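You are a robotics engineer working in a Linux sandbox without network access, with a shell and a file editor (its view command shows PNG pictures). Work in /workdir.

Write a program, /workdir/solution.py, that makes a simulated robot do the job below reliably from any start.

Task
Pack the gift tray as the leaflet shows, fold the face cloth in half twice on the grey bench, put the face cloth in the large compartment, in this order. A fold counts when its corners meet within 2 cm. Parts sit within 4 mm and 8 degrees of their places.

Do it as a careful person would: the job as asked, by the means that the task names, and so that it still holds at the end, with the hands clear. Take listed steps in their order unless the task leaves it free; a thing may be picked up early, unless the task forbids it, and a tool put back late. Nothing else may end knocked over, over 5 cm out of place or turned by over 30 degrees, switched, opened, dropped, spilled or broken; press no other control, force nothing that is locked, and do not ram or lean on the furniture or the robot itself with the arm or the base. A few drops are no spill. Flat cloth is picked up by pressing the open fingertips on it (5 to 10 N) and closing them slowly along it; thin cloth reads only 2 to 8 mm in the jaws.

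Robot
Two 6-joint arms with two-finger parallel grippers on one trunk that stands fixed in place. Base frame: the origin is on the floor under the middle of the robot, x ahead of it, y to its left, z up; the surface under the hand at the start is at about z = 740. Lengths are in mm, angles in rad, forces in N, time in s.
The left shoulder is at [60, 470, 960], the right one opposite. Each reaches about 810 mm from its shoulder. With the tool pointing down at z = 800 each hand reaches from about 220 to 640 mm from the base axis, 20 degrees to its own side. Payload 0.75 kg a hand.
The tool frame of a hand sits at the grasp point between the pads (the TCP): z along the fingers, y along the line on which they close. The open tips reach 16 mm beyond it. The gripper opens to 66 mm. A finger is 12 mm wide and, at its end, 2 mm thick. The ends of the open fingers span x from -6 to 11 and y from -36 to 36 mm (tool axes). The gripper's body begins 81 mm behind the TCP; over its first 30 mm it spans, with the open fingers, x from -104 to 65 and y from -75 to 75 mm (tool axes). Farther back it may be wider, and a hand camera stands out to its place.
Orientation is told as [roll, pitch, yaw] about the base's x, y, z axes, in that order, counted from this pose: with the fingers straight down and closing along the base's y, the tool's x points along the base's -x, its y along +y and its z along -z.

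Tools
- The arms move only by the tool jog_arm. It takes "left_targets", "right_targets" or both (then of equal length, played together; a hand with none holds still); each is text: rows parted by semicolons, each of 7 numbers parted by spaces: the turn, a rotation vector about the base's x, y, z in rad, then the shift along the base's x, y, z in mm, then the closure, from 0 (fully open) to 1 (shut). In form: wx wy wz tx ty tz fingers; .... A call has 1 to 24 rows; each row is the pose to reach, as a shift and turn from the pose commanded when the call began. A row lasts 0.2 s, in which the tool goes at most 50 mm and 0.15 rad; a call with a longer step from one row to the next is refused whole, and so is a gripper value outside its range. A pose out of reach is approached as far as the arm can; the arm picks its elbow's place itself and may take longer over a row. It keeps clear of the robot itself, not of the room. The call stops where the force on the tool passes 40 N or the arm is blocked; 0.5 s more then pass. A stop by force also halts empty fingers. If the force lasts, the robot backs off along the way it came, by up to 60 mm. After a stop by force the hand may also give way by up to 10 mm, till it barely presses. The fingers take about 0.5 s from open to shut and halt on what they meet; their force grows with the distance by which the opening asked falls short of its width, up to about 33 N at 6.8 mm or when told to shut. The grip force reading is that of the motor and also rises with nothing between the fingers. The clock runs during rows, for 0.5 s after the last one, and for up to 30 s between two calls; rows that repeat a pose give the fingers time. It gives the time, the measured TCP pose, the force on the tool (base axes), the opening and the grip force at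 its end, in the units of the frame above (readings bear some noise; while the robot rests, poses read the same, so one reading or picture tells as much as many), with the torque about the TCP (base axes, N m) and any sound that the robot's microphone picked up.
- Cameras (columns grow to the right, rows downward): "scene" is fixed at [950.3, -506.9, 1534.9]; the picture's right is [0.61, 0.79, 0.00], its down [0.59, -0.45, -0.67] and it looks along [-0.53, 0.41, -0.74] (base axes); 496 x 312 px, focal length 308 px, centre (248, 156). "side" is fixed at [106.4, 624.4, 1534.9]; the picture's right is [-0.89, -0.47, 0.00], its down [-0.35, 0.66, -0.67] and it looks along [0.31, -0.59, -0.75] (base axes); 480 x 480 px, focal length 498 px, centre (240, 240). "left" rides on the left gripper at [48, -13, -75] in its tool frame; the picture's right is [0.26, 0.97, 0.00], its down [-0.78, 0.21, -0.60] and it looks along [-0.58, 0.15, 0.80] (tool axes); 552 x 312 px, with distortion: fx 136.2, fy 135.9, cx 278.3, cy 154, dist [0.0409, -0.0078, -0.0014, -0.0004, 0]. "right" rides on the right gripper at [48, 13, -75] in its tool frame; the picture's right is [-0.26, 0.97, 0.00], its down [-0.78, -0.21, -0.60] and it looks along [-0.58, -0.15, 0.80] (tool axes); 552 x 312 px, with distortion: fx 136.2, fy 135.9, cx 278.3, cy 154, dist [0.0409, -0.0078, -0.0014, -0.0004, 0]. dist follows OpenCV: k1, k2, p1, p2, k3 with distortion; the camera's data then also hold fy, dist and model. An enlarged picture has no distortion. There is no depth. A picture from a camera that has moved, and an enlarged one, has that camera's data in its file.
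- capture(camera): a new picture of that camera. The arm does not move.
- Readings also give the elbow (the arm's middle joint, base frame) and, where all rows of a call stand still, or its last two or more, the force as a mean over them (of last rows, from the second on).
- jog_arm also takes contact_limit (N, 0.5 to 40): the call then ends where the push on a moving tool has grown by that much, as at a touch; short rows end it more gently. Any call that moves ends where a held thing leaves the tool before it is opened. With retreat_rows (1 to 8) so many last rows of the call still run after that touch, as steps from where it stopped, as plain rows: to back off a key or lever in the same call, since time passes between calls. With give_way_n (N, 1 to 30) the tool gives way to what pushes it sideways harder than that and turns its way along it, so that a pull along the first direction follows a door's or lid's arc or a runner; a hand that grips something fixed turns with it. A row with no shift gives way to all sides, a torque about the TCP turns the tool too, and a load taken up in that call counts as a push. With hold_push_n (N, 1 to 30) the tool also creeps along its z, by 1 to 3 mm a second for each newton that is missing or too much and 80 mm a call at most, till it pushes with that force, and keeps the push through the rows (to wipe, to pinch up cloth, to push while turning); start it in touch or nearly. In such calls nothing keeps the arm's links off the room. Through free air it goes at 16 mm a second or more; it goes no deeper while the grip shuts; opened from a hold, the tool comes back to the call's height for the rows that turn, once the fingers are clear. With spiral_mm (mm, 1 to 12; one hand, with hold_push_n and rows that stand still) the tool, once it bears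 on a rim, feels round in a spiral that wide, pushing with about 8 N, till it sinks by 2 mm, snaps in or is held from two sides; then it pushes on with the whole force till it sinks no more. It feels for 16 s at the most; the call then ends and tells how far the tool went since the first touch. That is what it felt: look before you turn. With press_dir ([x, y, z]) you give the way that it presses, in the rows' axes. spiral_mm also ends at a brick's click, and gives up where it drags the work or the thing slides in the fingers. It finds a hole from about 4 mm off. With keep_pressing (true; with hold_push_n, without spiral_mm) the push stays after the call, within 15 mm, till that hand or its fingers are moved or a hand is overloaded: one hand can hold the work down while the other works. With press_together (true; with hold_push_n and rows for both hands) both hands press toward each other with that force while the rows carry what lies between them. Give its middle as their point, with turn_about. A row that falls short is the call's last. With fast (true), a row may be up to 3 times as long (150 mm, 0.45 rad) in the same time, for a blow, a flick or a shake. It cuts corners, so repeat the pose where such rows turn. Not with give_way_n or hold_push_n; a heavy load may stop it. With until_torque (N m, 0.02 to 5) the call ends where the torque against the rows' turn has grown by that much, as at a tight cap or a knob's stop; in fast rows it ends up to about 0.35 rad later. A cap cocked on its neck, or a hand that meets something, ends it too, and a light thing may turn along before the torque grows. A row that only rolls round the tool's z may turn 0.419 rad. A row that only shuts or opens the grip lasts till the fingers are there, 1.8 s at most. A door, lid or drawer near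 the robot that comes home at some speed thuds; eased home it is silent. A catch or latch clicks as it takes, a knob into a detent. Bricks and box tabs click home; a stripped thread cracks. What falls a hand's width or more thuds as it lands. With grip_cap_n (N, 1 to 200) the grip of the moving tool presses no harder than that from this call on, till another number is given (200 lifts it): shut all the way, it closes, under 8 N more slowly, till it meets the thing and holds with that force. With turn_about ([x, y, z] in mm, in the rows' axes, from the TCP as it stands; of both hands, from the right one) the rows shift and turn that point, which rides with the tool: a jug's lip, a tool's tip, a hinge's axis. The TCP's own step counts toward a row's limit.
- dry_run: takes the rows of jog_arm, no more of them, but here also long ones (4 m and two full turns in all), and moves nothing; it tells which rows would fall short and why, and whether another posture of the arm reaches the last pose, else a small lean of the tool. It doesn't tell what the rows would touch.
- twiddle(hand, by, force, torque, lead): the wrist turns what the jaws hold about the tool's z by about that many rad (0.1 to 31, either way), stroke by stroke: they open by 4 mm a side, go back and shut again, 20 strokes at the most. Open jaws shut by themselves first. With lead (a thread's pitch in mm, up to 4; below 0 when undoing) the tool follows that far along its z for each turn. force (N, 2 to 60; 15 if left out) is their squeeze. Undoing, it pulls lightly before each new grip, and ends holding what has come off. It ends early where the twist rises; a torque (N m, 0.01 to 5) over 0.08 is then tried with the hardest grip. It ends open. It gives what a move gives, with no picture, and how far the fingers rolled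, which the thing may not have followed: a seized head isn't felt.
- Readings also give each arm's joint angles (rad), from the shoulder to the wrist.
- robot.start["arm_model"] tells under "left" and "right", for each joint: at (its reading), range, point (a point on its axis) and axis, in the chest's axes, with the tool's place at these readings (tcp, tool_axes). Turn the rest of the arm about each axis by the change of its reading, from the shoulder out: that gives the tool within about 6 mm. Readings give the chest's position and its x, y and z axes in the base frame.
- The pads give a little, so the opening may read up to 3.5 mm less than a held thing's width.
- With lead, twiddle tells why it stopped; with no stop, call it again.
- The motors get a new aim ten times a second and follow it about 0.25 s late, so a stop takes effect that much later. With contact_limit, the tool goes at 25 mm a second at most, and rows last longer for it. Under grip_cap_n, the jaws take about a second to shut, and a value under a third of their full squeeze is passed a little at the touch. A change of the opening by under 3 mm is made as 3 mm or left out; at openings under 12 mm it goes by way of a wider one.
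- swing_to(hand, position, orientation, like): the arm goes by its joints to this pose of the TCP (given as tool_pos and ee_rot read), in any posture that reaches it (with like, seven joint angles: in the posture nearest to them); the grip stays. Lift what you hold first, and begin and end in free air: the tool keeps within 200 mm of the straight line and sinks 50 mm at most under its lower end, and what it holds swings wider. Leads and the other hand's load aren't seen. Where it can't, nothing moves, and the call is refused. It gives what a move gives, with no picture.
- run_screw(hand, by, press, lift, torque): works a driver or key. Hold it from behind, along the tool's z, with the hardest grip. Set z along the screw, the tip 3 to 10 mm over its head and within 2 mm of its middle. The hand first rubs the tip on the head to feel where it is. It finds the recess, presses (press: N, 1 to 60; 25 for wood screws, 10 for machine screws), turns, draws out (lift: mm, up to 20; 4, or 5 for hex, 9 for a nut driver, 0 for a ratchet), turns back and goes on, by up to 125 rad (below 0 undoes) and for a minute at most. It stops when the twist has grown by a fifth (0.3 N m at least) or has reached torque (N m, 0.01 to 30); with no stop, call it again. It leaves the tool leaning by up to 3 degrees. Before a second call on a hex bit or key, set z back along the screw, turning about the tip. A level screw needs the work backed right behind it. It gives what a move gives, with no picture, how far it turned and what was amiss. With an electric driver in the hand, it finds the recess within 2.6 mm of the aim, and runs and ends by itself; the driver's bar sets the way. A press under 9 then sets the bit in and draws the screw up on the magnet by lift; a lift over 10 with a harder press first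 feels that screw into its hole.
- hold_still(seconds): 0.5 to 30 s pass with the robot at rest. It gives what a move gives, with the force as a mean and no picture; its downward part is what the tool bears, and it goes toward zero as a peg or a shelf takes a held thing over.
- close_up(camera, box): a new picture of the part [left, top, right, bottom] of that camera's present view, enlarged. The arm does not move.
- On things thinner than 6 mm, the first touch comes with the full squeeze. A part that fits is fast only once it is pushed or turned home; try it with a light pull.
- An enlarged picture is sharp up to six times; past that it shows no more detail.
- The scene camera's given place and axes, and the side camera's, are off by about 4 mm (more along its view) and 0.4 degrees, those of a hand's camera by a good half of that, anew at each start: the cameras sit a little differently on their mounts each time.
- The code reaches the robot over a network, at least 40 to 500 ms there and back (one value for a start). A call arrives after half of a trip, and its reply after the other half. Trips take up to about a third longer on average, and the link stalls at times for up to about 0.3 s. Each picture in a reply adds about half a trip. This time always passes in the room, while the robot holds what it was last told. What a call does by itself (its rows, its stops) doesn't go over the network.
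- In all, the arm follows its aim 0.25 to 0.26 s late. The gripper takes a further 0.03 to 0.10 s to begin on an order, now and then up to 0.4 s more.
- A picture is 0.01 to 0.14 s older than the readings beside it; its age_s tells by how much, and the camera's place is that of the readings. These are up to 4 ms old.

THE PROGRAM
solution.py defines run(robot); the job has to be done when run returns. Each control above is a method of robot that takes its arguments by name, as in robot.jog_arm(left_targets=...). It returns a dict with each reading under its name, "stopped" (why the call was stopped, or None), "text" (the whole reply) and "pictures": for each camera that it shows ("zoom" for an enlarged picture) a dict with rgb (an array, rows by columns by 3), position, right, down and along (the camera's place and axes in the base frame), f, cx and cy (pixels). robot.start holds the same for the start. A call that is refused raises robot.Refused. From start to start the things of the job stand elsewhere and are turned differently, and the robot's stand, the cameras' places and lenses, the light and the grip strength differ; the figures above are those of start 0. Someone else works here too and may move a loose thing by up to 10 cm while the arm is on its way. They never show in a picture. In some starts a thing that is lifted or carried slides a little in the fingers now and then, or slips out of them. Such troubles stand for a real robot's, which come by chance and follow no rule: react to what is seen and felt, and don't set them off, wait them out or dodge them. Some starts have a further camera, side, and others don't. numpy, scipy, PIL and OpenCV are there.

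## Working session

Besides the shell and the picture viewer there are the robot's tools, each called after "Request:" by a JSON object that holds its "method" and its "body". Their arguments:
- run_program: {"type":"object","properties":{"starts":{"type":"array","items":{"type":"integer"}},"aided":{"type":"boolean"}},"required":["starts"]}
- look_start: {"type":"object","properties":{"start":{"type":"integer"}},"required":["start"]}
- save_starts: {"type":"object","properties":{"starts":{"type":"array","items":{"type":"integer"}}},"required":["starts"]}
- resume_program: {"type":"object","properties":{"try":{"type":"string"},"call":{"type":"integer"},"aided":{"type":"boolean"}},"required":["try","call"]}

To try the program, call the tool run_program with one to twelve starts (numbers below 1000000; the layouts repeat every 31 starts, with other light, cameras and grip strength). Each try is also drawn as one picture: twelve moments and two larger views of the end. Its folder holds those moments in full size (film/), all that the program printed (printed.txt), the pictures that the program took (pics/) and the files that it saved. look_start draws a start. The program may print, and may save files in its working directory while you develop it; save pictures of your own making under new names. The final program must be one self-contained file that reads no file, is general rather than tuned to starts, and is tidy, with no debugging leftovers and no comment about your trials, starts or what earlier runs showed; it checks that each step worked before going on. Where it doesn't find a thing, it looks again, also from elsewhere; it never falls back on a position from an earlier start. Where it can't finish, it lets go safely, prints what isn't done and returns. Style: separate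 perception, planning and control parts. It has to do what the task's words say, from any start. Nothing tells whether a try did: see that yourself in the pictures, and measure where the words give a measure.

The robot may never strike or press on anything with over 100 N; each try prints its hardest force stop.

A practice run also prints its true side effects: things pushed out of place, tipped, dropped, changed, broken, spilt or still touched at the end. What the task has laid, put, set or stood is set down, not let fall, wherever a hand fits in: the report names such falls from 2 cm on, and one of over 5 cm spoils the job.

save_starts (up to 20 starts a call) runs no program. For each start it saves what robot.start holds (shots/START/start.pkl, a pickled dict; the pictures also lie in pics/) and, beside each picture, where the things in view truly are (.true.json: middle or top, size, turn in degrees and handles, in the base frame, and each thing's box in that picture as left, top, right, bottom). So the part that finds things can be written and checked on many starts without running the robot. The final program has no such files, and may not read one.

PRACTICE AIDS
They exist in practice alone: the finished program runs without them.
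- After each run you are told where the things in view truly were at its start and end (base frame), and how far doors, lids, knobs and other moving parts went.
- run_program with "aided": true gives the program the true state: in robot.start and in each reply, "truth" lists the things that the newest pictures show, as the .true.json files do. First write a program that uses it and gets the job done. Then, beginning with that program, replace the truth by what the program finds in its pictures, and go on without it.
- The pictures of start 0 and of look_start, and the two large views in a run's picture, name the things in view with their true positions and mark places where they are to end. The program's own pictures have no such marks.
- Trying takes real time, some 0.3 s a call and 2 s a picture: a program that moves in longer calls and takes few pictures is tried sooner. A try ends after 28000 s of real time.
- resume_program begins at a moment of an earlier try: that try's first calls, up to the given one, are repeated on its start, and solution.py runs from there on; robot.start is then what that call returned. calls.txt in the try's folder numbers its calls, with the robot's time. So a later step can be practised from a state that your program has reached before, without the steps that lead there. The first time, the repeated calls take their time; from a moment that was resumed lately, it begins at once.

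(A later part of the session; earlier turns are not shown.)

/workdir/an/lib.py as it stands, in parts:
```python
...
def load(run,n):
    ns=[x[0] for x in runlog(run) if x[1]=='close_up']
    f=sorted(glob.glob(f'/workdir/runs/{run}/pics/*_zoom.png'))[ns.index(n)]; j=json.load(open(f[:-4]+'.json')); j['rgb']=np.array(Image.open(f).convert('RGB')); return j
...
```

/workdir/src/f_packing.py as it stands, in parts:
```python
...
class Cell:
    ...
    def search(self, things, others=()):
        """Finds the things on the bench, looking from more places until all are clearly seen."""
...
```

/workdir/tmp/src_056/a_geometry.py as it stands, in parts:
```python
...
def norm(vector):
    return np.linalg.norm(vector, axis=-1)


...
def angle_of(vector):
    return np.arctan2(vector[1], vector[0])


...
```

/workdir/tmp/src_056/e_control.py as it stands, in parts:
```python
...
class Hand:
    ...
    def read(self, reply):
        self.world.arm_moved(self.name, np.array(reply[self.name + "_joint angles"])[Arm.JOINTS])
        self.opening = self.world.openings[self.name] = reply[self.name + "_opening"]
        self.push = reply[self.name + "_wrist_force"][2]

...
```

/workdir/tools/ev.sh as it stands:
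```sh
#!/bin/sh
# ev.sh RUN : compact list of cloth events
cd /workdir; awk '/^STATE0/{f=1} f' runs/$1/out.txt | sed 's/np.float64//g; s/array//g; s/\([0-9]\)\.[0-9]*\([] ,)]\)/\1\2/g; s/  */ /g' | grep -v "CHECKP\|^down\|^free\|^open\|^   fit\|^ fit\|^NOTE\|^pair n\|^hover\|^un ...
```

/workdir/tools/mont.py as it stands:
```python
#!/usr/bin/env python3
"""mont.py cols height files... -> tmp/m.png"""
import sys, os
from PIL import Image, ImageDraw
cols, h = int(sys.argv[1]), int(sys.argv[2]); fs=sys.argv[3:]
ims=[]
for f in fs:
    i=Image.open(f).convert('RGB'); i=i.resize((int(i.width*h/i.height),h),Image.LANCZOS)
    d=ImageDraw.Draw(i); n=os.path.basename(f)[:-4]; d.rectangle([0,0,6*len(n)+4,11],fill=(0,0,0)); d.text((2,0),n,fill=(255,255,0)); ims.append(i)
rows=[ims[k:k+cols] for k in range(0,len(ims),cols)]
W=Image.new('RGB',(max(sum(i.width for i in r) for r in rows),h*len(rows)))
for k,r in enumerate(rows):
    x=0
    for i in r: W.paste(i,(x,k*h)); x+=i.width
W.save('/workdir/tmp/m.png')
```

```bash
cd /workdir; W=200 tools/ev.sh 058_start54 | head -40; cat exp/dbg.py | head -120
```

```text
STATE0 n291 t384 [[511 -58 745] [449 -135 743] [502 -277 743] [593 -59 744]] 0 798.0
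pair [[ 500 -280 ] 21 2 [593 -57] -173 0]
pinched n307 t407 [[507 -56 751] [464 -138 743] [477 -257 743] [595 -58 744]] 0 804 | r [ 481 -138 747] o15 Fz11
dragged n308 t410 [[375 95 743] [354 10 743] [402 -102 743] [505 107 745]] 0 807 | r [375 11 750] o13 Fz3
pair [[506 108] 178 0 [306 87] -62 1]
pinched n326 t457 [[377 106 743] [353 17 743] [396 -105 743] [498 92 746]] 0 796 | l [414 23 753] o14 Fz10
dragged n327 t462 [[427 63 743] [336 34 743] [340 -131 743] [482 -37 746]] 0 799 | l [379 -9 756] o13 Fz3
pair [[496 -39] 121 0 [392 129] -129 2]
 near right [496 -39] [[495 -41] 121 0]
 near right [495 -41] [[495 -40] 120 0]
pinched n350 t504 [[428 65 743] [312 53 744] [338 -132 743] [491 -33 750]] 0 797 | r [481 -36 743] o3 Fz9
aside n351 t506 [[433 61 743] [312 53 744] [338 -132 743] [493 -42 763]] 0 797 | r [482 -36 758 ] o3 Fz-4
 near left [392 129] [[404 124] -137 0]
 near left [404 124] [[404 122 ] -137 0]
pinched n360 t525 [[432 70 743] [312 53 744] [338 -132 743] [495 -42 767]] 0 796 | l [403 102 747] o8 Fz15 | r [484 -37 762] o3 Fz-3
FAILED n360 t525 [[432 70 743] [312 53 744] [338 -132 743] [495 -42 767]] 0 796 | l [403 102 747] o8 Fz15 | r [484 -37 762] o3 Fz-3
FAILED n363 t530 [[433 71 743] [312 53 744] [338 -132 743] [520 -43 747]] 0 796 | l [404 102 747] o7 Fz14 | r [483 -37 828] o44 Fz-4
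STATE0 n366 t534 [[442 61 743] [312 53 744] [338 -132 743] [522 -49 746]] 0 796 | l [402 106 808] o44 Fz-4 | r [484 -36 830] o44 Fz-4
pair [[417 127] -139 1 [ 336 -132] 11 1]
pinched n387 t573 [[445 58 743] [312 53 744] [337 -132 743] [502 -45 751]] 0 794 | r [449 -18 743] o4 Fz10
dragged n388 t578 [[476 15 743] [344 77 743] [337 -132 743] [445 -104 751]] 0 792 | r [442 -48 744] o4 Fz-3
pair [[ 458 -123] 57 0 [493 75] -178 0]
 near right [ 458 -123] [[ 456 -124] 56 0]
 near right [ 456 -124] [[ 457 -124] 56 0]
STOP 408 stopped in row 3 right hand: the held thing left the tool; the commanded pose is now the measured one
pinched n409 t614 [[473 13 743] [344 77 743] [324 -130 743] [461 -113 745]] 0 791 | r [ 451 -105 744] o4 Fz1
aside n410 t616 [[474 14 743] [344 77 743] [324 -130 743] [461 -112 754]] 0 791 | r [ 448 -108 754 ] o4 Fz-5
 near left [493 75] [[484 70] -175 0]
 near left [484 70] [[484 70] -175 2]
pinched n421 t638 [[478 24 743] [344 77 743] [324 -130 743] [463 -113 757]] 0 791 | l [473 54 747] o4 Fz8 | r [ 450 -108 758] o4 Fz-3
HEM n421 t638 [[478 24 743] [344 77 743] [324 -130 743] [463 -113 757]] 0 791 | l [473 54 747] o4 Fz8 | r [ 450 -108 758] o4 Fz-3
spread n423 t641 [[434 14 828] [339 78 744] [311 -137 743] [434 -138 871]] 0 880 | l [416 37 864] o4 Fz-2 | r [ 420 -135 868] o4 Fz-6
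spread n424 t644 [[485 42 1016] [455 114 825] [476 -130 820] [489 -122 1055]] 0 1066 | l [ 461 56 1053] o4 Fz-8 | r [ 475 -120 1051 ] o3 Fz-4
STOP 425 stopped in row 7 left hand: the force on the tool passed its limit at 40 N the readings are from after the stop; the commanded pose is now the measured one
spread n425 t646 [[410 32 940] [351 112 751] [365 -144 746] [413 -127 981]] 0 990 | l [386 50 976] o4 Fz-3 | r [ 398 -125 976] o3 Fz-2
FAILED n425 t646 [[410 32 940] [351 112 751] [365 -144 746] [413 -127 981]] 0 990 | l [386 50 976] o4 Fz-3 | r [ 398 -125 976] o3 Fz-2
FAILED n429 t660 [[409 38 744] [341 111 743] [381 -146 743] [415 -130 764]] 0 783 | l [389 55 765] o4 Fz3 | r [ 403 -131 830] o45 Fz-5
STATE0 n432 t664 [[408 51 746] [336 113 743] [381 -145 743] [415 -128 764]] 0 790 | l [389 56 828] o45 Fz-4 | r [ 404 -130 832] o45 Fz-5
pair [[ 438  -139] 97 3 [403  117] 161 4]
 near right [ 438 -139] [[ 433 -133] 101 0]


# ---- experiment helpers
import sys, time, pickle
from PIL import Image
np.set_printoptions(precision=2, suppress=True, linewidth=200)
D = np.radians
LIMIT = [800, 1700]
class Spy:
    """wraps robot: logs calls, keeps truth"""
    def __init__(s, robot):
        s.r = robot; s.start = robot.start; s.Refused = robot.Refused; s.n = 0; s.truth = robot.start.get('truth'); s.log = []; s.t = robot.start.get('t', 0); s.t0 = time.time(); s.last = robot.start
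    def __getattr__(s, name):
        def f(**k):
            if s.n > LIMIT[0] or time.time() - s.t0 > LIMIT[1]: raise RuntimeError('debug limit')
            r = getattr(s.r, name)(**k); s.n += 1
            if r.get('truth'): s.truth = r['truth']
            if 't' in r: s.t = r['t']
            if 'left_tool_pos' in r: s.last = r
            s.log.append((s.n, name, k, {a: b for a, b in r.items() if a != 'pictures'}))
            if r.get('stopped'): print('STOP', s.n, r['stopped'])
            for l in r.get('text','').split('\n'):
                if 'out of reach' in l or 'short' in l or 'sound' in l: print('NOTE', s.n, l[:200])
            return r
        return f
    def thing(s, name, k=0): return [x for x in s.truth if x['name'] == name][k]
    def zoom(s, cam, P, radius, name):
        c = s.start['pictures'][cam]
        d = np.array(P) - c['position']; z = d @ c['along']
        u = c['cx'] + c['f'] * (d @ c['right']) / z; v = c['cy'] + c['f'] * (d @ c['down']) / z; r = c['f'] * radius / z
        H, W = c['rgb'].shape[:2]
        p = s.close_up(camera=cam, box=[float(x) for x in (max(0, u - r), max(0, v - r), min(W, u + r), min(H, v + r))])['pictures']['zoom']
        Image.fromarray(p['rgb']).save('z%03d_%s.png' % (s.n, name))
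    def done(s):
        pickle.dump(s.log, open('log.pkl', 'wb')); print('real %.0f sim %.0f' % (time.time() - s.t0, s.t)); sys.stdout.flush()
class FakeWorld:
    def __init__(s, start, model):
        s.arms = {h: Arm(model[h], np.array([0, 0, 960.])) for h in HANDS}; s.joints = {}; s.openings = {}
    def joint_offsets(s, h): return np.zeros(6)
    def tool(s, h): return s.arms[h].tool_at(s.joints[h])
```

```bash
cd /workdir; cat > an/first.py <<'EOF'
import glob,re,sys,itertools,numpy as np
exec(''.join(open(f).read() for f in sorted(glob.glob('/workdir/src/*.py'))))
array=np.array
rows=[]
for f in sorted(glob.glob('/workdir/runs/0[45]*/out.txt')):
    run=f.split('/')[-2]
    if int(run[:3])<int(sys.argv[1]): continue
    L=open(f).read().split('\n'); s=int(run.split('start')[1])
    idx=[i for i,l in enumerate(L) if l.startswith('pair [[')]
    if not idx: continue
    i=idx[0]
    try: seen=eval(L[i][5:])
    except Exception: continue
    T=np.array(eval(re.search(r'(\[\[.*?\]\])',L[i+1]).group(1)))
    hem=[k for k,l in enumerate(L) if l.startswith('HEM')]
    np_=sum(k<hem[0] for k in idx) if hem else -1
    p=seen[2]
    d=[norm(T[:,:2]-c[0]).min() for c in p]
    line=p[1][0]-p[0][0] if p else np.zeros(2)
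    rows.append((s%31,run,np_,len(hem),' '.join('(%4.0f,%4.0f) %4.0f f%.0f d%2.0f'%(*c[0],c[1],c[2],dd) for c,dd in zip(p,d)),'L %3.0f ang %3.0f'%(norm(line),np.degrees(angle_of(line)))))
for r in sorted(rows): print(*r)
EOF
python3 an/first.py 48
```

```text
0 057_start31 3 1 ( 406,-199)    7 f1 d 6 ( 556, -21)  152 f1 d 4 L 232 ang  50
0 058_start62 4 1 ( 406,-198)    7 f1 d 5 ( 556, -20)  153 f1 d 3 L 233 ang  50
1 054_start32 2 1 ( 481,-301)   12 f4 d 8 ( 606, -99)  176 f2 d 9 L 237 ang  58
1 058_start63 2 1 ( 478,-298)   13 f3 d 5 ( 602, -98)  176 f1 d 5 L 235 ang  58
2 057_start33 2 1 ( 432,-215)   22 f3 d 6 ( 533,  -3)  179 f1 d 1 L 235 ang  65
3 054_start34 2 1 ( 442,-127)   11 f2 d 6 ( 569,  73)  178 f1 d 6 L 237 ang  57
4 054_start35 3 1 ( 373,-199)    7 f2 d 6 ( 520, -24)  152 f1 d 2 L 228 ang  50
5 054_start36 2 1 ( 419,-227)   23 f3 d 6 ( 522, -13)  179 f1 d 4 L 237 ang  64
6 057_start68 3 1 ( 412,-189)    6 f3 d 6 ( 568,   0) -182 f7 d29 L 245 ang  51
7 054_start38 5 1 ( 473,-118)   30 f2 d12 ( 531, 104) -171 f1 d13 L 230 ang  75
7 058_start69 1 1 ( 472,-114)   30 f2 d10 ( 528, 107) -170 f1 d10 L 228 ang  76
8 057_start39 2 1 ( 406,-262)   16 f3 d 3 ( 520, -60)  179 f2 d 9 L 232 ang  61
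9 058_start71 5 1 ( 532,-131)   17 f2 d49 ( 672,  -3)  138 f1 d 6 L 190 ang  42
10 052_start10 2 1 ( 465,-201)   33 f2 d 2 ( 510,  25) -163 f1 d 5 L 231 ang  79
10 057_start41 2 1 ( 469,-204)   33 f2 d 7 ( 517,  21) -163 f1 d 5 L 231 ang  78
11 054_start42 2 1 ( 584,-185)   29 f2 d 0 ( 647,  39) -175 f1 d 5 L 232 ang  74
12 052_start12 2 1 ( 513,-256)   23 f3 d 3 ( 602, -44) -168 f1 d 6 L 230 ang  67
12 057_start43 2 1 ( 513,-258)   22 f4 d 5 ( 602, -48) -169 f1 d 4 L 229 ang  67
13 052_start13 2 1 ( 403,-278)   18 f4 d10 ( 497, -63) -161 f1 d10 L 235 ang  66
13 057_start44 2 1 ( 400,-274)   18 f3 d 5 ( 494, -63) -161 f1 d 7 L 231 ang  66
14 057_start45 2 1 ( 617,-128)   35 f3 d 6 ( 652,  93) -175 f1 d 8 L 223 ang  81
15 057_start46 1 1 ( 449,-175)   33 f2 d 8 ( 496,  46) -158 f1 d 3 L 226 ang  78
16 052_start16 2 1 ( 523,-204)   23 f2 d 8 ( 605,  14) -165 f1 d10 L 233 ang  69
16 054_start47 2 1 ( 523,-203)   22 f2 d 7 ( 604,  15) -165 f1 d 9 L 232 ang  70
17 052_start17 3 1 ( 558,-161)   39 f2 d11 ( 577,  75) -157 f3 d 7 L 237 ang  85
17 057_start48 2 1 ( 553,-153)   39 f2 d 5 ( 571,  81) -156 f3 d 7 L 234 ang  86
18 052_start18 3 3 ( 357,-238)   -0 f2 d 6 ( 535, -72)  169 f1 d13 L 243 ang  43
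18 054_start49 2 1 ( 355,-241)   -1 f2 d 7 ( 532, -73)  170 f1 d10 L 243 ang  43
18 058_start80 -1 0 ( 355,-238)    0 f2 d 4 ( 530, -70)  170 f1 d 8 L 243 ang  44
19 052_start19 2 1 ( 480,-274)   14 f2 d 5 ( 608, -76)  168 f1 d 6 L 235 ang  57
19 054_start50 2 1 ( 480,-274)   14 f2 d 5 ( 606, -77)  168 f1 d 5 L 233 ang  57
20 052_start20 3 1 ( 394,-222)   21 f2 d 4 ( 493, -10)  181 f1 d 5 L 234 ang  65
20 054_start51 2 1 ( 392,-224)   21 f3 d 7 ( 489, -12)  182 f1 d 2 L 234 ang  65
21 057_start52 1 1 ( 410,-105)    4 f2 d 8 ( 554,  71)  156 f1 d 7 L 228 ang  51
22 057_start53 2 1 ( 415,-218)   17 f1 d 4 ( 527, -17)  173 f1 d 8 L 230 ang  61
23 058_start54 5 4 ( 501,-280)   22 f2 d 3 ( 593, -57) -173 f1 d 2 L 241 ang  67
24 058_start55 2 1 ( 519,-203)   44 f4 d 7 ( 532,  23) -171 f1 d 1 L 226 ang  87
25 052_start25 3 1 ( 376, -68)    8 f2 d 6 ( 514, 113)  157 f1 d 8 L 228 ang  52
25 058_start56 1 1 ( 372, -67)    7 f4 d 2 ( 512, 112)  157 f1 d 5 L 227 ang  52
26 058_start57 2 2 ( 511,-204)   12 f3 d 4 ( 634,   1)  181 f6 d 8 L 238 ang  59
27 058_start58 2 1 ( 574,-232)   27 f4 d10 ( 656, -20)  177 f1 d 7 L 227 ang  69
29 058_start60 2 1 ( 492,-259)   22 f2 d 8 ( 573, -44) -163 f1 d 4 L 230 ang  69
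30 052_start30 2 1 ( 518,-165)   13 f5 d 4 ( 637,  31)  175 f1 d 7 L 229 ang  59
30 054_start61 2 1 ( 523,-170)   14 f3 d11 ( 641,  29)  176 f2 d11 L 231 ang  59
```

```bash
cd /workdir; ls runs/058_start54 | grep -v "^f" | head -60 | tr '\n' ' '; grep -n "^pair \[" runs/058_start54/out.txt | sed 's/np.float64//g; s/array//g' | cut -c1-420 | head -5; cat exp/spy2.py
```

```text
calls.txt ck_hem.pkl ck_packed.pkl log.pkl o295_left.jpg o298_right.jpg o315_left.jpg o318_right.jpg o334_left.jpg o337_right.jpg o341_right.jpg o343_right.jpg o353_left.jpg o355_left.jpg o373_left.jpg o376_right.jpg o395_left.jpg o398_right.jpg o401_right.jpg o403_right.jpg o413_left.jpg o415_left.jpg o440_left.jpg o443_right.jpg o446_right.jpg o448_right.jpg o458_left.jpg o460_left.jpg o472_right.jpg o473_left.jpg o477_right.jpg o478_left.jpg o482_right.jpg o483_left.jpg o498_left.jpg o501_right.jpg o504_right.jpg o506_right.jpg o521_left.jpg o524_right.jpg o527_right.jpg o529_right.jpg o539_left.jpg o541_left.jpg o553_right.jpg o554_left.jpg o558_right.jpg o559_left.jpg o563_right.jpg o564_left.jpg o579_left.jpg o582_right.jpg o585_right.jpg o587_right.jpg o597_left.jpg o599_left.jpg o610_right.jpg o611_left.jpg o615_right.jpg o616_left.jpg 236:pair [[(([593.21, -57.76]), (-172.94587021425474), (0.9104105445978804)), (([ 594.77, -242.26]), (95.6126434254986), (1.9284285075634369)), (([ 502.15, -280.95]), (22.47463401002964), (2.5995259325382154)), (([ 452.25, -193.13]), (3.9847295208012006), (4.639234845045955))], [(([593.72, -56.98]), (-173.12512461243904), (0.9647533698841597)), (([ 499.51, -279.05]), (21.37267581404037), (1.2178352993279733)), (([ 59
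246:pair [[(([507.28, 108.97]), (178.3477580527722), (0.8964699785370622)), (([306.48,  87.56]), (-64.89673802263154), (1.5954376143623885)), (([490.27, -69.61]), (96.30207100852921), (2.2390368055978507)), (([345.6 , -32.06]), (-6.302001298432888), (8.168886857296798))], [(([ 399.15, -106.86]), (23.87380209046499), (0.46297662712549376)), (([506.22, 108.67]), (179.32532711925288), (0.699956065326283)), (([305.9 ,  8
254:pair [[(([391.51, 127.95]), (-130.49840255161706), (0.8459249245324825)), (([496.44, -39.13]), (122.00522193390597), (0.8565917502578394)), (([282.98,  20.  ]), (-41.59868854877269), (4.075650499780105)), (([ 338.28, -132.48]), (12.619661325686355), (7.772762228786641)), (([295.08,  -1.55]), (10.586230602059237), (8.680514857301386))], [(([ 336.86, -131.62]), (11.923072487681203), (0.4428741270079777)), (([495.92
273:pair [[(([525.24, -47.06]), (116.1251742634855), (0.816260204635778)), (([416.46, 127.43]), (-138.13656112428984), (1.1358238137430412)), (([ 337.1, -134.2]), (12.03656899582983), (1.7276128969001128)), (([282.45,  20.37]), (-43.12756779326509), (4.389978790051506)), (([296.84,  -2.78]), (13.60794086358287), (7.472680884682649))], [(([ 335.97, -131.71]), (11.340162303062451), (0.602652088069455)), (([524.75, -47.
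285:pair [[(([493.98,  73.59]), (-177.61239996863287), (0.6800279033309335)), (([ 459.46, -123.13]), (59.05318787969475), (0.7256990393985088)), (([ 322.3 , -131.91]), (2.9447182239044056), (1.1804003629154605))], [(([ 457.09, -123.77]), (55.727550851470035), (0.6972085812278862)), (([493.67,  77.25]), (-179.46951760743892), (0.7557860455116108)), (([ 321.  , -130.34]), (1.8411302247124208), (3.7059846302344197)), ((
_look=Eyes.look
def _spy_look(self,camera,points=None,margin=12):
    v=_look(self,camera,points,margin); v.n=self.robot.n; v.truth=self.robot.truth; return v
Eyes.look=_spy_look
def _draw(w,view,ths,mean,bp,k=2):
    im=cv2.resize((255*(view.rgb/255).clip(0,1)**.7).astype(np.uint8),None,fx=k,fy=k,interpolation=cv2.INTER_CUBIC)
    for P,u,n,o,*_ in w.edges(view,ths,mean,.5,bp):
        for a,b in zip(u,o): cv2.circle(im,(int((a[0]*k+k/2-.5)*8),int((a[1]*k+k/2-.5)*8)),9,(0,255,0) if abs(b)<1 else (255,255,0) if abs(b)<1.5 else (255,0,0),-1,cv2.LINE_AA,3)
    return im
_fit=World.fit; _cnt=[0]; FITS=[]
def _spy_fit(self,view,things,reaches,guess=None,by_pattern=True):
    m,S,q=_fit(self,view,things,reaches,guess,by_pattern); c=m-self.belief.mean; _cnt[0]+=1
    txt=''
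    for t in things:
        if t.shape is FINGERS or not view.truth: continue
        own=t.base@nudge(self.part(t,m)); P=self.arms[t.holder].tool_at(self.joints[t.holder]+self.joint_offsets(t.holder,m))@own if t.holder else own
        cen=apply(P,np.array([0,0,t.shape.size[2]/2])); tr=[np.array(x['centre']) for x in view.truth if x['name']==t.shape.name]
        if tr: txt+=' err %s'%(cen-min(tr,key=lambda x:norm(x-cen))).round(1)
    print('   fit n%d %s %s q=%s surprise %.0f%s'%(view.n,view.camera,[t.shape.name[-5:] for t in things],np.round(q,2),c@np.linalg.solve(self.belief.spread,c),txt)); sys.stdout.flush()
    Image.fromarray(_draw(self,view,things,m,by_pattern)).save('f%03d_%03d.jpg'%(view.n,_cnt[0]),quality=88)
    FITS.append((view.n,view.camera,view.focal,view.centre,[(t.shape.name,T,t.holder) for t,T in zip(things,self.to_camera(view,things,m))],None,q))
    return Fit(m,S,q)
World.fit=_spy_fit
```

```bash
cd /workdir; python3 tools/mont.py 4 360 runs/058_start54/o295_left.jpg runs/058_start54/o298_right.jpg runs/058_start54/o315_left.jpg runs/058_start54/o318_right.jpg $(ls runs/058_start80/o*.jpg | head -4); cat exp/ck.py
```

```text
# ---- checkpoints
def ck_dump(cell,stage):
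    b=cell.motion.robot; w=cell.world; r=cell.motion.call('hold_still',seconds=0.5)
    names=[k for k in w.belief.blocks if not isinstance(k,Thing)]; idx=np.concatenate([w.belief.blocks[k] for k in names+[cell.tray]])
    s={k:v for k,v in b.start.items() if k not in('text','truth')}; s['pictures']={k:{a:(c.shape if a=='rgb' else c) for a,c in p.items()} for k,p in s['pictures'].items()}
    d=dict(t=r['t'],j=list(r['right_joint angles']),stage=stage,start=s,names=names,mean=w.belief.mean[idx],spread=w.belief.spread[np.ix_(idx,idx)],tray=cell.tray.base,
        contents=[(t.shape.name,p) for t,p in cell.tray.contents.items()],hands={n:(h.lead,h.gap,h.pressing) for n,h in cell.motion.hands.items()},n=b.n)
    pickle.dump(d,open('ck_%s.pkl'%stage,'wb')); print('CHECKPOINT',stage,'own call',b.n,'t',r['t']); sys.stdout.flush()
def ck_load(robot):
    import base64,zlib
    now=robot.start; all_=pickle.loads(zlib.decompress(base64.b64decode(CKS)))
    d=min(all_,key=lambda d:abs(d['t']-now.get('t',0))+100*norm(np.array(d['j'])-now['right_joint angles']) if 't' in now else 0)
    b=Spy(robot); s=d['start']
    for p in s['pictures'].values(): p['rgb']=np.zeros(p['rgb'],np.uint8)
    b.start=s; cell=Cell(b); w=cell.world
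    for h in cell.motion.hands.values(): h.read(now); h.lead,h.gap,h.pressing=d['hands'][h.name]
    w.belief=Belief()
    for k in d['names']+[cell.tray]: w.belief.fade(k,0,np.zeros(6))
    w.belief.mean,w.belief.spread=d['mean'],d['spread']; cell.tray.base=d['tray']
    shapes={x.name:x for x in(DISH,RACK,SOAP,LIGHT)}
    for n,p in d['contents']: cell.tray.contents[Thing(shapes[n])]=p
    print('RESUMED',d['run'],d['stage'],d['t'],now.get('t'))
    return b,cell,d['stage']
def _cor(s,tag=''):
    b=s.motion.robot; l=b.last; c=[x for x in b.truth or [] if x['name']=='face cloth']; txt=''
    if c:
        C=np.array(c[0]['own_corners']); txt='%s %s %s'%(C.astype(int).tolist(),c[0]['lies_open'],c[0]['top_z'])
        d=norm(C[:,None,:2]-C[:,:2])
        if d.max()<90: o=np.argsort(C[:,2]); txt='%s rel %s %s %s SPREAD %.0f'%(C[o[0]].astype(int).tolist(),(C[o[1:]]-C[o[0]]).astype(int).tolist(),c[0]['lies_open'],c[0]['top_z'],d.max())
    print('%-8s n%d t%.0f'%(tag,b.n,b.t),txt,*['| %s %s o%.1f Fz%.0f'%(h.name[0],h.pose.round(1)[:3],h.opening,l[h.name+'_wrist_force'][2]) for h in s.hands[::-1] if h.pose[2]<1000 or h.opening<30]); sys.stdout.flush()
Folder.log=_cor
def shot(cell,name,P,r=170):
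    b=cell.motion.robot; b.zoom('side' if 'side' in b.start['pictures'] else 'scene',P,r,name)
_outline=Folder.outline
def _spy_outline(s,hand,centre,radius,layers=1):
    keep=[]; look=s.eyes.look
    s.eyes.look=lambda *a,**k:(keep.append(look(*a,**k)),keep[-1])[1]
    try: o=_outline(s,hand,centre,radius,layers)
    finally: del s.eyes.look
    v=keep[0]; cam=s.world.camera(v); n=s.motion.robot.n
    pickle.dump((v.rgb.round().clip(0,255).astype(np.uint8),cam,v.focal,v.centre,v.truth),open('v%03d_%s.pkl'%(n,hand.name),'wb'))
    plan=Plan(centre-radius,centre+radius,radius/150); z=BENCH+LAYER*(layers+.5)/2
    im=np.nan_to_num(plan.drawn(v,cam,v.rgb,z)); im=np.ascontiguousarray((255*(im/255).clip(0,1)**.7).astype(np.uint8)[:300,:300])
    for p,cl in zip(o.points,o.clear): im[tuple(((p-plan.low)/plan.cell).round().astype(int)[::-1].clip(0,299))]=(255,255,0) if cl else (255,0,0)
    for c in [x for x in v.truth or [] if x['name']=='face cloth']:
        for k,p in enumerate(c['own_corners']): cv2.circle(im,tuple(int(a) for a in (p[:2]-plan.low)/plan.cell),3,(255,0,0) if k>1 else (0,255,0),1)
    raw=cv2.resize((255*(v.rgb/255).clip(0,1)**.7).astype(np.uint8),(531,300))
    Image.fromarray(np.hstack([im.transpose(1,0,2)[::-1,::-1],raw])).save('o%03d_%s.jpg'%(n,hand.name),quality=90)
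    return o
Folder.outline=_spy_outline
def staged(f):
    def run(robot):
        sys.stdout=open('out.txt','w')
        if robot.start.get('t',0)>1 or 'arm_model' not in robot.start: b,cell,stage=ck_load(robot)
        else: b=Spy(robot); cell=Cell(b); stage=None
        try: f(cell,stage)
        except Exception:
            import traceback; traceback.print_exc(file=sys.stdout)
        pickle.dump(FITS,open('fits.pkl','wb')); b.done()
    return run
```

View /workdir/tmp/m.png

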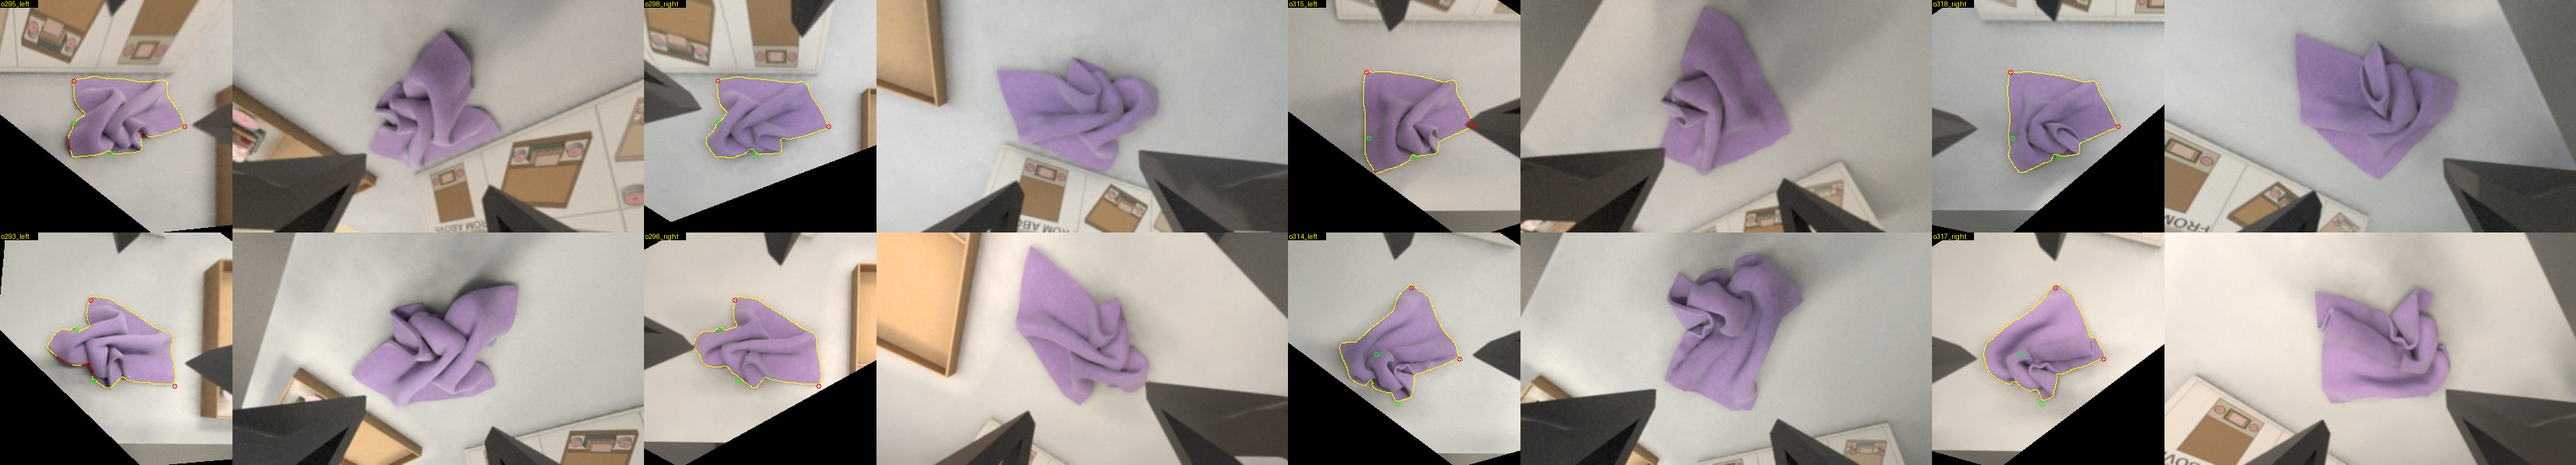

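```bash
cd /workdir; cat an/lay.py; python3 - <<'EOF'
import json,glob
for s in range(31):
    f=glob.glob(f'shots/{s}/pics/*scene.true.json')
    if not f: continue
    T=json.load(open(f[0])); T=T if isinstance(T,list) else T.get('things',T)
    print(s,' '.join('%s(%d,%d)'%(t['name'].split()[-1][:5],*t['centre'][:2]) for t in T if 'centre' in t))
EOF
```

```text
import sys,json; sys.path.insert(0,'an')
from fit2 import *
M={'left':[],'right':[]}
for s in range(31):
    th={}
    for c in('scene','side','left','right'):
        for x in json.load(open(f'shots/{s}/pics/000_{c}.true.json'))['things']: th[(x['name'],tuple(x.get('centre',x.get('top'))))]=x
    d=pickle.load(open(f'shots/{s}/start.pkl','rb'))
    for h in M:
        m=d['arm_model'][h]; R=np.array(m['tool_axes']).T; c=Cam(d['pictures'][h]); M[h].append(np.r_[R.T@(c.pos-np.array(m['tcp'])-[0,0,960]),np.degrees(rv(R.T@c.R))])
    L=[x for (n,_),x in th.items() if 'leaflet' in n]; bench=[x for (n,_),x in th.items() if 'bench' in n][0]
    parts=[x for (n,_),x in th.items() if n in('soap dish','slatted rack','guest soap','tea light')]
    far=max(parts,key=lambda x:np.hypot(x['centre'][0]-60,x['centre'][1]-470))
    gaps=min(np.hypot(*(np.array(a['centre'])-b['centre'])[:2]) for a in parts for b in parts if a is not b)
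    print(s,'front',bench['top'][0]-395,'leaf',(L[0]['centre'],L[0]['yaw']) if L else None,'far',far['name'],round(np.hypot(far['centre'][0]-60,far['centre'][1]-470)),'mingap',round(gaps),d['left_tool_pos'],d['right_tool_pos'],set(n for n,_ in th)-{'soap dish','slatted rack','guest soap','tea light','face cloth','grey bench','large compartment','gift tray','gift leaflet'})
for h in M: print(h,np.mean(M[h],0),np.std(M[h],0))
0 dish(383,130) rack(374,367) soap(594,172) light(515,264) light(345,278) cloth(447,-53) tray(477,-352)
1 dish(349,65) rack(299,367) soap(381,183) light(555,147) light(391,319) cloth(504,-153)
2 dish(332,244) rack(315,426) soap(497,172) light(480,304) light(517,377) cloth(439,-68) tray(427,-352)
3 dish(610,412) rack(307,568) soap(357,379) light(526,274) light(358,228) cloth(471,20) tray(427,-252)
4 dish(391,278) rack(366,428) soap(474,166) light(379,128) light(475,435) cloth(416,-56) tray(427,-352) leafl(737,68)
5 dish(408,93) rack(353,273) soap(544,110) light(293,75) light(478,345) cloth(427,-80) tray(427,-352)
6 dish(443,152) rack(340,263) soap(519,276) light(498,359) light(503,432) cloth(460,-46) tray(477,-352)
7 dish(301,182) rack(510,252) soap(309,349) light(376,482) light(411,281) cloth(445,32) tray(427,-302)
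8 dish(316,-28) rack(354,198) soap(535,95) light(620,286) light(402,27) cloth(431,-125) tray(427,-402) leafl(756,-146)
9 dish(407,22) rack(389,317) soap(448,138) light(479,419) light(522,243) cloth(490,-44) tray(477,-352)
10 dish(321,80) rack(342,378) soap(438,294) light(539,431) light(344,278) cloth(441,-60) tray(427,-352)
11 dish(661,160) rack(433,351) soap(534,427) light(524,232) light(543,169) cloth(566,-45) tray(477,-352)
12 dish(387,22) rack(424,271) soap(395,113) light(575,26) light(581,264) cloth(522,-113) tray(477,-452)
13 dish(351,146) rack(507,177) soap(541,319) light(429,360) light(338,-3) cloth(408,-130) leafl(701,-41) tray(427,-402)
14 dish(422,76) rack(348,407) soap(583,315) light(414,229) light(451,541) cloth(582,5) tray(477,-302)
15 dish(567,146) rack(327,319) soap(325,197) light(464,209) light(520,443) cloth(430,-28) tray(427,-352)
16 dish(515,110) rack(444,419) soap(424,260) light(318,69) light(341,145) cloth(519,-56) tray(427,-352)
17 dish(379,116) rack(579,144) soap(327,271) light(536,360) light(508,261) cloth(512,-18) tray(477,-352)
18 dish(323,127) rack(437,370) soap(455,173) light(292,402) light(441,271) cloth(419,-99)
19 dish(316,34) rack(325,321) soap(489,91) light(367,130) light(471,227) cloth(503,-129) tray(427,-402)
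20 dish(435,368) rack(316,386) soap(438,120) light(308,168) light(447,236) cloth(401,-76)
21 dish(291,317) rack(424,365) soap(508,270) light(290,114) light(362,540) cloth(446,37) tray(427,-302)
22 dish(571,346) rack(412,249) soap(560,172) light(282,209) light(315,94) cloth(431,-80) tray(427,-402)
23 dish(409,30) rack(327,191) soap(489,143) light(368,-106) light(435,334) cloth(507,-135) tray(427,-452) leafl(705,-50)
24 dish(332,270) rack(511,99) soap(307,91) light(328,181) light(505,355) cloth(469,-65) tray(427,-352)
25 dish(311,480) rack(440,468) soap(295,333) light(329,180) light(525,267) cloth(406,72) tray(427,-252)
26 dish(535,165) rack(426,453) soap(383,191) light(456,271) light(420,341) cloth(546,-63) tray(427,-352)
27 dish(413,120) rack(420,350) soap(547,195) light(348,220) light(649,284) cloth(559,-83) tray(477,-402)
28 dish(350,416) rack(595,252) soap(621,146) light(572,433) light(495,340) cloth(459,-34) tray(477,-352)
29 dish(429,263) rack(488,420) soap(501,71) light(310,187) light(532,263) cloth(491,-111) tray(427,-402) leafl(720,-220)
30 dish(367,389) rack(408,211) soap(325,74) light(513,113) light(562,316) cloth(537,-23) tray(477,-352)
```

```bash
cd /workdir; W=150 tools/ev.sh 058_start54 | tail -n +38 | grep -v "^aside\|^pinched\|^FAILED" | cut -c1-135; python3 tools/mont.py 4 300 $(ls runs/058_start54/z*pair.png | head -8)
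```

```text
STATE0 n432 t664 [[408 51 746] [336 113 743] [381 -145 743] [415 -128 764]] 0 790 | l [389 56 828] o45 Fz-4 | r [ 404 -130 832] o45 Fz-
pair [[ 438  -139] 97 3 [403  117] 161 4]
 near right [ 438 -139] [[ 433 -133] 101 0]
 near right [ 433 -133] [[ 433 -133] 101 0]
 near left [403 117] [[403 91 ] 155 1]
 near left [403 91 ] [[403 92] 156 5]
HEM n466 t724 [[423 38 747] [349 102 744] [395 -147 760] [426 -136 783]] 0 792 | l [386 82 749] o2 Fz15 | r [ 423 -126 760] o6 Fz-3
spread n468 t727 [[461 10 824] [392 74 810] [396 -163 856] [421 -144 892]] 0 892 | l [417 40 862] o2 Fz-5 | r [ 421 -139 868] o6 Fz-5
spread n469 t730 [[522 37 1026] [448 96 993] [464 -159 1030] [486 -145 1073]] 0 1073 | l [ 474 73 1050] o2 Fz-5 | r [ 489 -139 1050] o6
spread n470 t734 [[315 17 841] [242 78 810] [255 -178 840] [277 -164 883]] 0 883 | l [270 57 866] o2 Fz4 | r [ 280 -158 859] o6 Fz3
spread n471 t736 [[382 17 801] [312 80 767] [309 -174 805] [331 -161 849]] 0 849 | l [338 60 824] o2 Fz1 | r [ 335 -156 825] o6 Fz2
 near right [ 407 -186 ] []
 near left [407 86 ] []
spread n474 t740 [[530 39 1019] [454 95 985] [473 -162 1020] [496 -148 1063]] 0 1063 | l [ 483 77 1041] o2 Fz-8 | r [ 498 -142 1040] o6
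spread n475 t743 [[312 20 841] [236 76 810] [259 -178 845] [281 -163 888]] 0 888 | l [265 58 866] o2 Fz3 | r [ 283 -158 864] o6 Fz3
spread n476 t745 [[380 18 802] [309 79 766] [309 -176 805] [331 -163 849]] 0 849 | l [335 61 822] o2 Fz1 | r [ 335 -158 825] o6 Fz2
 near right [ 407 -186 ] []
 near left [407 86 ] []
spread n479 t749 [[543 37 1026] [472 94 982] [490 -166 1020] [513 -152 1064]] 0 1064 | l [ 498 79 1039] o2 Fz-8 | r [ 515 -147 1041] o6
spread n480 t753 [[315 23 843] [241 79 808] [258 -176 846] [280 -162 889]] 0 889 | l [269 63 864] o2 Fz4 | r [ 283 -156 866] o6 Fz2
spread n481 t754 [[377 19 805] [307 79 768] [308 -178 803] [330 -165 847]] 0 847 | l [334 62 824] o2 Fz2 | r [ 333 -160 824] o6 Fz2
 near right [ 407 -186 ] []
 near left [407 86 ] []
STATE0 n490 t765 [[385 16 752] [326 87 743] [311 -184 743] [341 -191 764]] 0 787 | l [336 63 834] o45 Fz-5 | r [ 335 -161 841 ] o45 Fz-
pair [[ 368  -187] 97 5 [379 97] -178 3]
 near right [ 368 -187] [[ 365 -190 ] 86 1]
 near right [ 365 -190 ] [[ 365 -190 ] 84 1]
STATE0 n515 t810 [[386 7 752] [331 81 743] [320 -190 743] [349 -195 761]] 0 787 | r [ 357 -177 816] o44 Fz-4
pair [[ 372 -184] 101 11 [384 87] 179 2]
 near right [ 372 -184] [[ 372 -187] 91 1]
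 near right [ 372 -187] [[ 372 -187] 91 0]
 near left [384 87] [[376 72] -176 0]
 near left [376 72] [[377 73] -177 8]
HEM n547 t866 [[396 5 756] [340 64 755] [333 -183 794] [346 -181 830]] 0 830 | l [369 58 747] o6 Fz11 | r [ 356 -171 804] o3 Fz-4
spread n549 t870 [[458 6 839] [393 48 864] [395 -156 854] [401 -153 890]] 0 890 | l [422 44 861] o4 Fz-5 | r [ 420 -143 868 ] o3 Fz-0
spread n550 t873 [[510 29 1038] [443 75 1051] [465 -150 1024] [459 -160 1049]] 0 1062 | l [ 473 70 1051] o4 Fz-7 | r [ 487 -139 1043] o
spread n551 t876 [[304 13 851] [237 57 866] [261 -167 845] [253 -176 870]] 0 879 | l [268 56 866] o4 Fz4 | r [ 284 -155 863] o3 Fz2
spread n552 t878 [[362 12 810] [302 64 819] [309 -171 805] [297 -175 832]] 0 840 | l [333 60 821] o4 Fz1 | r [ 333 -160 825] o3 Fz1
 near right [ 407 -186 ] []
 near left [407 86 ] []
spread n555 t882 [[434 108 876] [460 90 1037] [484 -155 1018] [466 -160 853]] 0 1054 | l [ 488 80 1041] o4 Fz-8 | r [ 500 -143 1040] o3
spread n556 t885 [[296 97 743] [236 62 862] [267 -170 845] [318 -178 743]] 0 880 | l [264 56 864] o4 Fz3 | r [ 284 -156 864] o3 Fz2
spread n557 t887 [[296 98 743] [306 70 819] [310 -173 806] [318 -178 743]] 0 839 | l [335 62 821] o4 Fz1 | r [ 333 -159 824] o3 Fz2
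 near right [ 407 -186 ] [[ 346  -176] 96 0]
 near left [407 86 ] [[355 39] 159 8]
spread n560 t892 [[421 106 885] [472 91 1037] [499 -156 1019] [462 -162 858]] 0 1055 | l [ 499 81 1043 ] o4 Fz-6 | r [ 516 -145 1041] o
spread n561 t895 [[276 97 743] [243 66 865] [262 -174 844] [301 -179 743]] 0 880 | l [271 60 866] o4 Fz3 | r [ 279 -161 864] o3 Fz4
spread n562 t897 [[276 97 743] [305 70 821] [314 -172 805] [301 -179 743]] 0 838 | l [334 63 823] o4 Fz0 | r [ 337 -159 822] o3 Fz2
 near right [ 407 -186 ] []
 near left [407 86 ] []
STATE0 n571 t908 [[277 97 743] [303 83 758] [318 -185 759] [302 -179 743]] 0 770 | l [333 66 833] o44 Fz-5 | r [ 338 -159 842] o44 Fz-5
pair [[ 367 -191] 94 1 [356 92] -178 0]
 near right [ 367 -191] [[ 362 -188] 85 0]
 near right [ 362 -188] [[ 363 -188] 87 0]
 near left [356 92] [[370  74] -179 0]
 near left [370 74] [[370 74] -178 8]
HEM n604 t969 [[282 87 743] [322 69 752] [322 -180 813] [309 -190 743]] 0 827 | l [357 57 747] o6 Fz12 | r [ 350 -167 806] o4 Fz-3
spread n606 t973 [[289 88 748] [389 54 846] [393 -156 860] [309 -190 743]] 0 884 | l [420 44 862] o4 Fz-5 | r [ 418 -142 864] o4 Fz0
spread n607 t976 [[474 106 882] [449 77 1029] [472 -154 1033] [470 -168 871]] 0 1066 | l [ 471 70 1052] o4 Fz-7 | r [ 489 -141 1044] o4
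spread n608 t979 [[314 89 743] [242 61 843] [261 -173 855] [329 -188 745]] 0 883 | l [266 56 864] o4 Fz4 | r [ 281 -159 864] o4 Fz2
spread n609 t981 [[315 90 743] [303 69 802] [307 -167 818] [328 -187 745]] 0 842 | l [335 61 821] o4 Fz2 | r [ 335 -157 824] o4 Fz1
 near right [ 407 -186 ] []
 near left [407 86 ] []
spread n612 t985 [[499 103 873] [467 87 1020] [480 -155 1030] [513 -165 872]] 0 1058 | l [ 485 76 1043] o4 Fz-8 | r [ 498 -144 1040] o4
spread n613 t988 [[314 92 743] [247 68 846] [261 -168 856] [329 -185 746]] 0 883 | l [267 58 865] o4 Fz4 | r [ 282 -155 866 ] o4 Fz3
spread n614 t990 [[314 92 743] [309 74 803] [307 -168 813] [328 -185 746]] 0 838 | l [336 62 823 ] o4 Fz2 | r [ 335 -157 821] o4 Fz2
 near right [ 407 -186 ] []
 near left [407 86 ] []
spread n617 t994 [[517 102 869] [484 94 1016] [498 -157 1030] [528 -169 872]] 0 1059 | l [ 499 80 1040] o4 Fz-6 | r [ 516 -145 1041] o4
spread n618 t998 [[313 90 743] [248 71 846] [261 -170 854] [321 -187 746]] 0 881 | l [267 59 866] o4 Fz4 | r [ 282 -159 863] o4 Fz3
spread n619 t1000 [[313 90 743] [311 77 802] [305 -172 818] [321 -187 746]] 0 842 | l [336 64 822] o4 Fz2 | r [ 334 -162 825] o4 Fz2
 near right [ 407 -186 ] []
 near left [407 86 ] [[353 41] 185 8]
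STATE0 n628 t1011 [[308 89 743] [305 81 749] [311 -185 749] [319 -185 743]] 0 766 | l [334 67 835] o44 Fz-5 | r [ 335 -161 842] o44 Fz-
pair [[ 365 -193] 92 3 [360  93] 181 1]
 near right [ 365 -193] [[ 362 -186] 90 0]
 near right [ 362 -186] [[ 363 -186] 90 0]
Traceback most recent call last:
 File "solution.py" line 2254 in run
 try: fcellstage
 ~^^^^^^^^^^^^
 File "solution.py" line 2269 in run
 f.run; shotcell'end'applycell.world.place_ofcell.traynp.zeros3190
 ~~~~~^^
 File "solution.py" line 1758 in run
 self.folds = intself.take_hemself.find_hem and self.fold_once
 ~~~~~~~~~~~~~^^^^^^^^^^^^^^^^^
 File "solution.py" line 1996 in take_hem
 return self.holdingright and self.take_edgeleft pair[1] 1 and self.holdingright
 ~~~~~~~~~~~~~~^^^^^^^^^^^^^^^^^^
 File "solution.py" line 1901 in take_edge
 self.cell.travelhand poseheight Hand.WIDEST
 ~~~~~~~~~~~~~~~~^^^^^^^^^^^^^^^^^^^^^^^^^^^^^^^^^
 File "solution.py" line 1291 in travel
 return self.gohand path gaps={hand: hand.gap if gap is None else gap}
 ~~~~~~~^^^^^^^^^^^^^^^^^^^^^^^^^^^^^^^^^^^^^^^^^^^^^^^^^^^^^^^^^^^
 File "solution.py" line 1280 in go
 stopped = self.motion.follow{hand: path} **options
 File "solution.py" line 1184 in follow
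 return self.playself.refinedplans options
 ~~~~~~~~~^^^^^^^^^^^^^^^^^^^^^^^^^^^^^^
 File "solution.py" line 1209 in play
 reply = self.call"jog_arm" **targets **options
 File "solution.py" line 1162 in call
 reply = getattrself.robot tool**arguments
 File "solution.py" line 2147 in f
 if s.n > LIMIT[0] or time.time - s.t0 > LIMIT[1]: raise RuntimeError'debug limit'
 ^^^^^^^^^^^^^^^^^^^^^^^^^^^^^^^^^
RuntimeError: debug limit
real 1703 sim 1059
```

View /workdir/tmp/m.png

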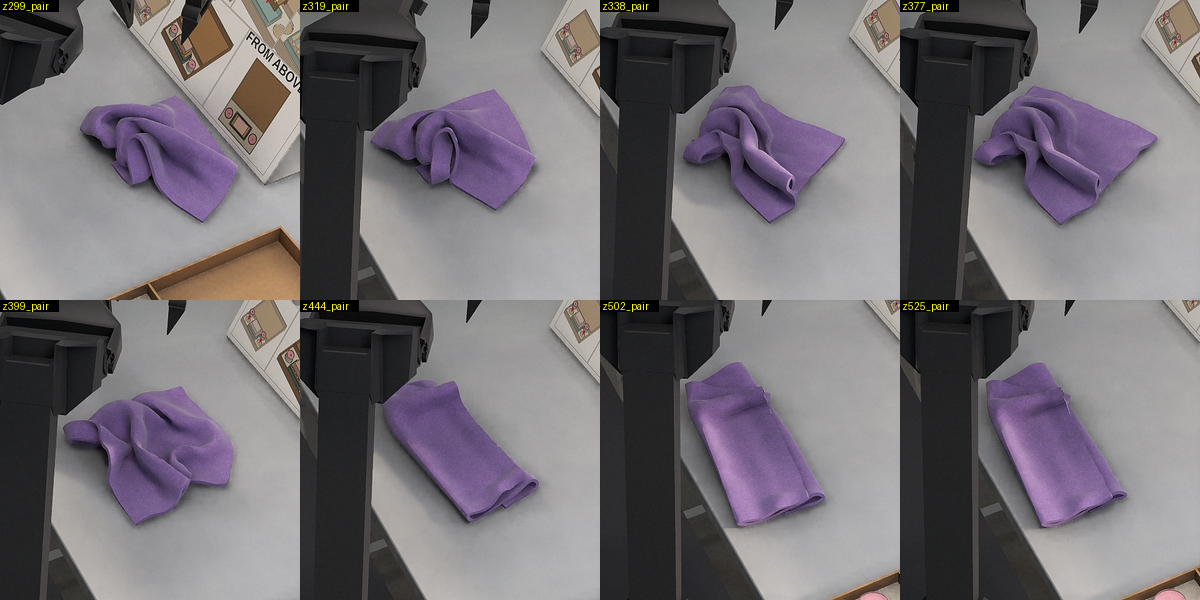

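```bash
cd /workdir; for r in runs/0[345]*; do f=$r/out.txt; [ -f $f ] || continue; n=$(grep -c "^trailed" $f); m=$(grep -c "^FAILED" $f); if [ $n -gt 0 -o $m -gt 0 ]; then echo ${r#runs/} $(grep "^trailed\|^FAILED\|^HEM\|^STATE[12]\|^pair  \|^ALL\|^TROUB\|^Runtime\|^dragged" $f | awk '{print $1}' | sed 's/STATE//; s/trailed/T/; s/FAILED/F/; s/pair/p/; s/dragged/d/; s/HEM/H/' | tr -d '\n' | cut -c1-70) $(grep "^END" $f | grep -o "SPREAD [0-9]*"); fi; done | tail -40
```

```text
052_start18 pdpdpH1TpdpdpdpHFFpdpH1TpdRuntimeError:
054_start38 pFFpFFpFFpdpH122ALL SPREAD 21
058_start54 pdpdpFFpdpHFFpHFFpFpHFFpHFFpRuntimeError:
058_start57 pdpHFFpH122ALL SPREAD 16
058_start71 dpdpdpdpFpH122ALL SPREAD 64
```

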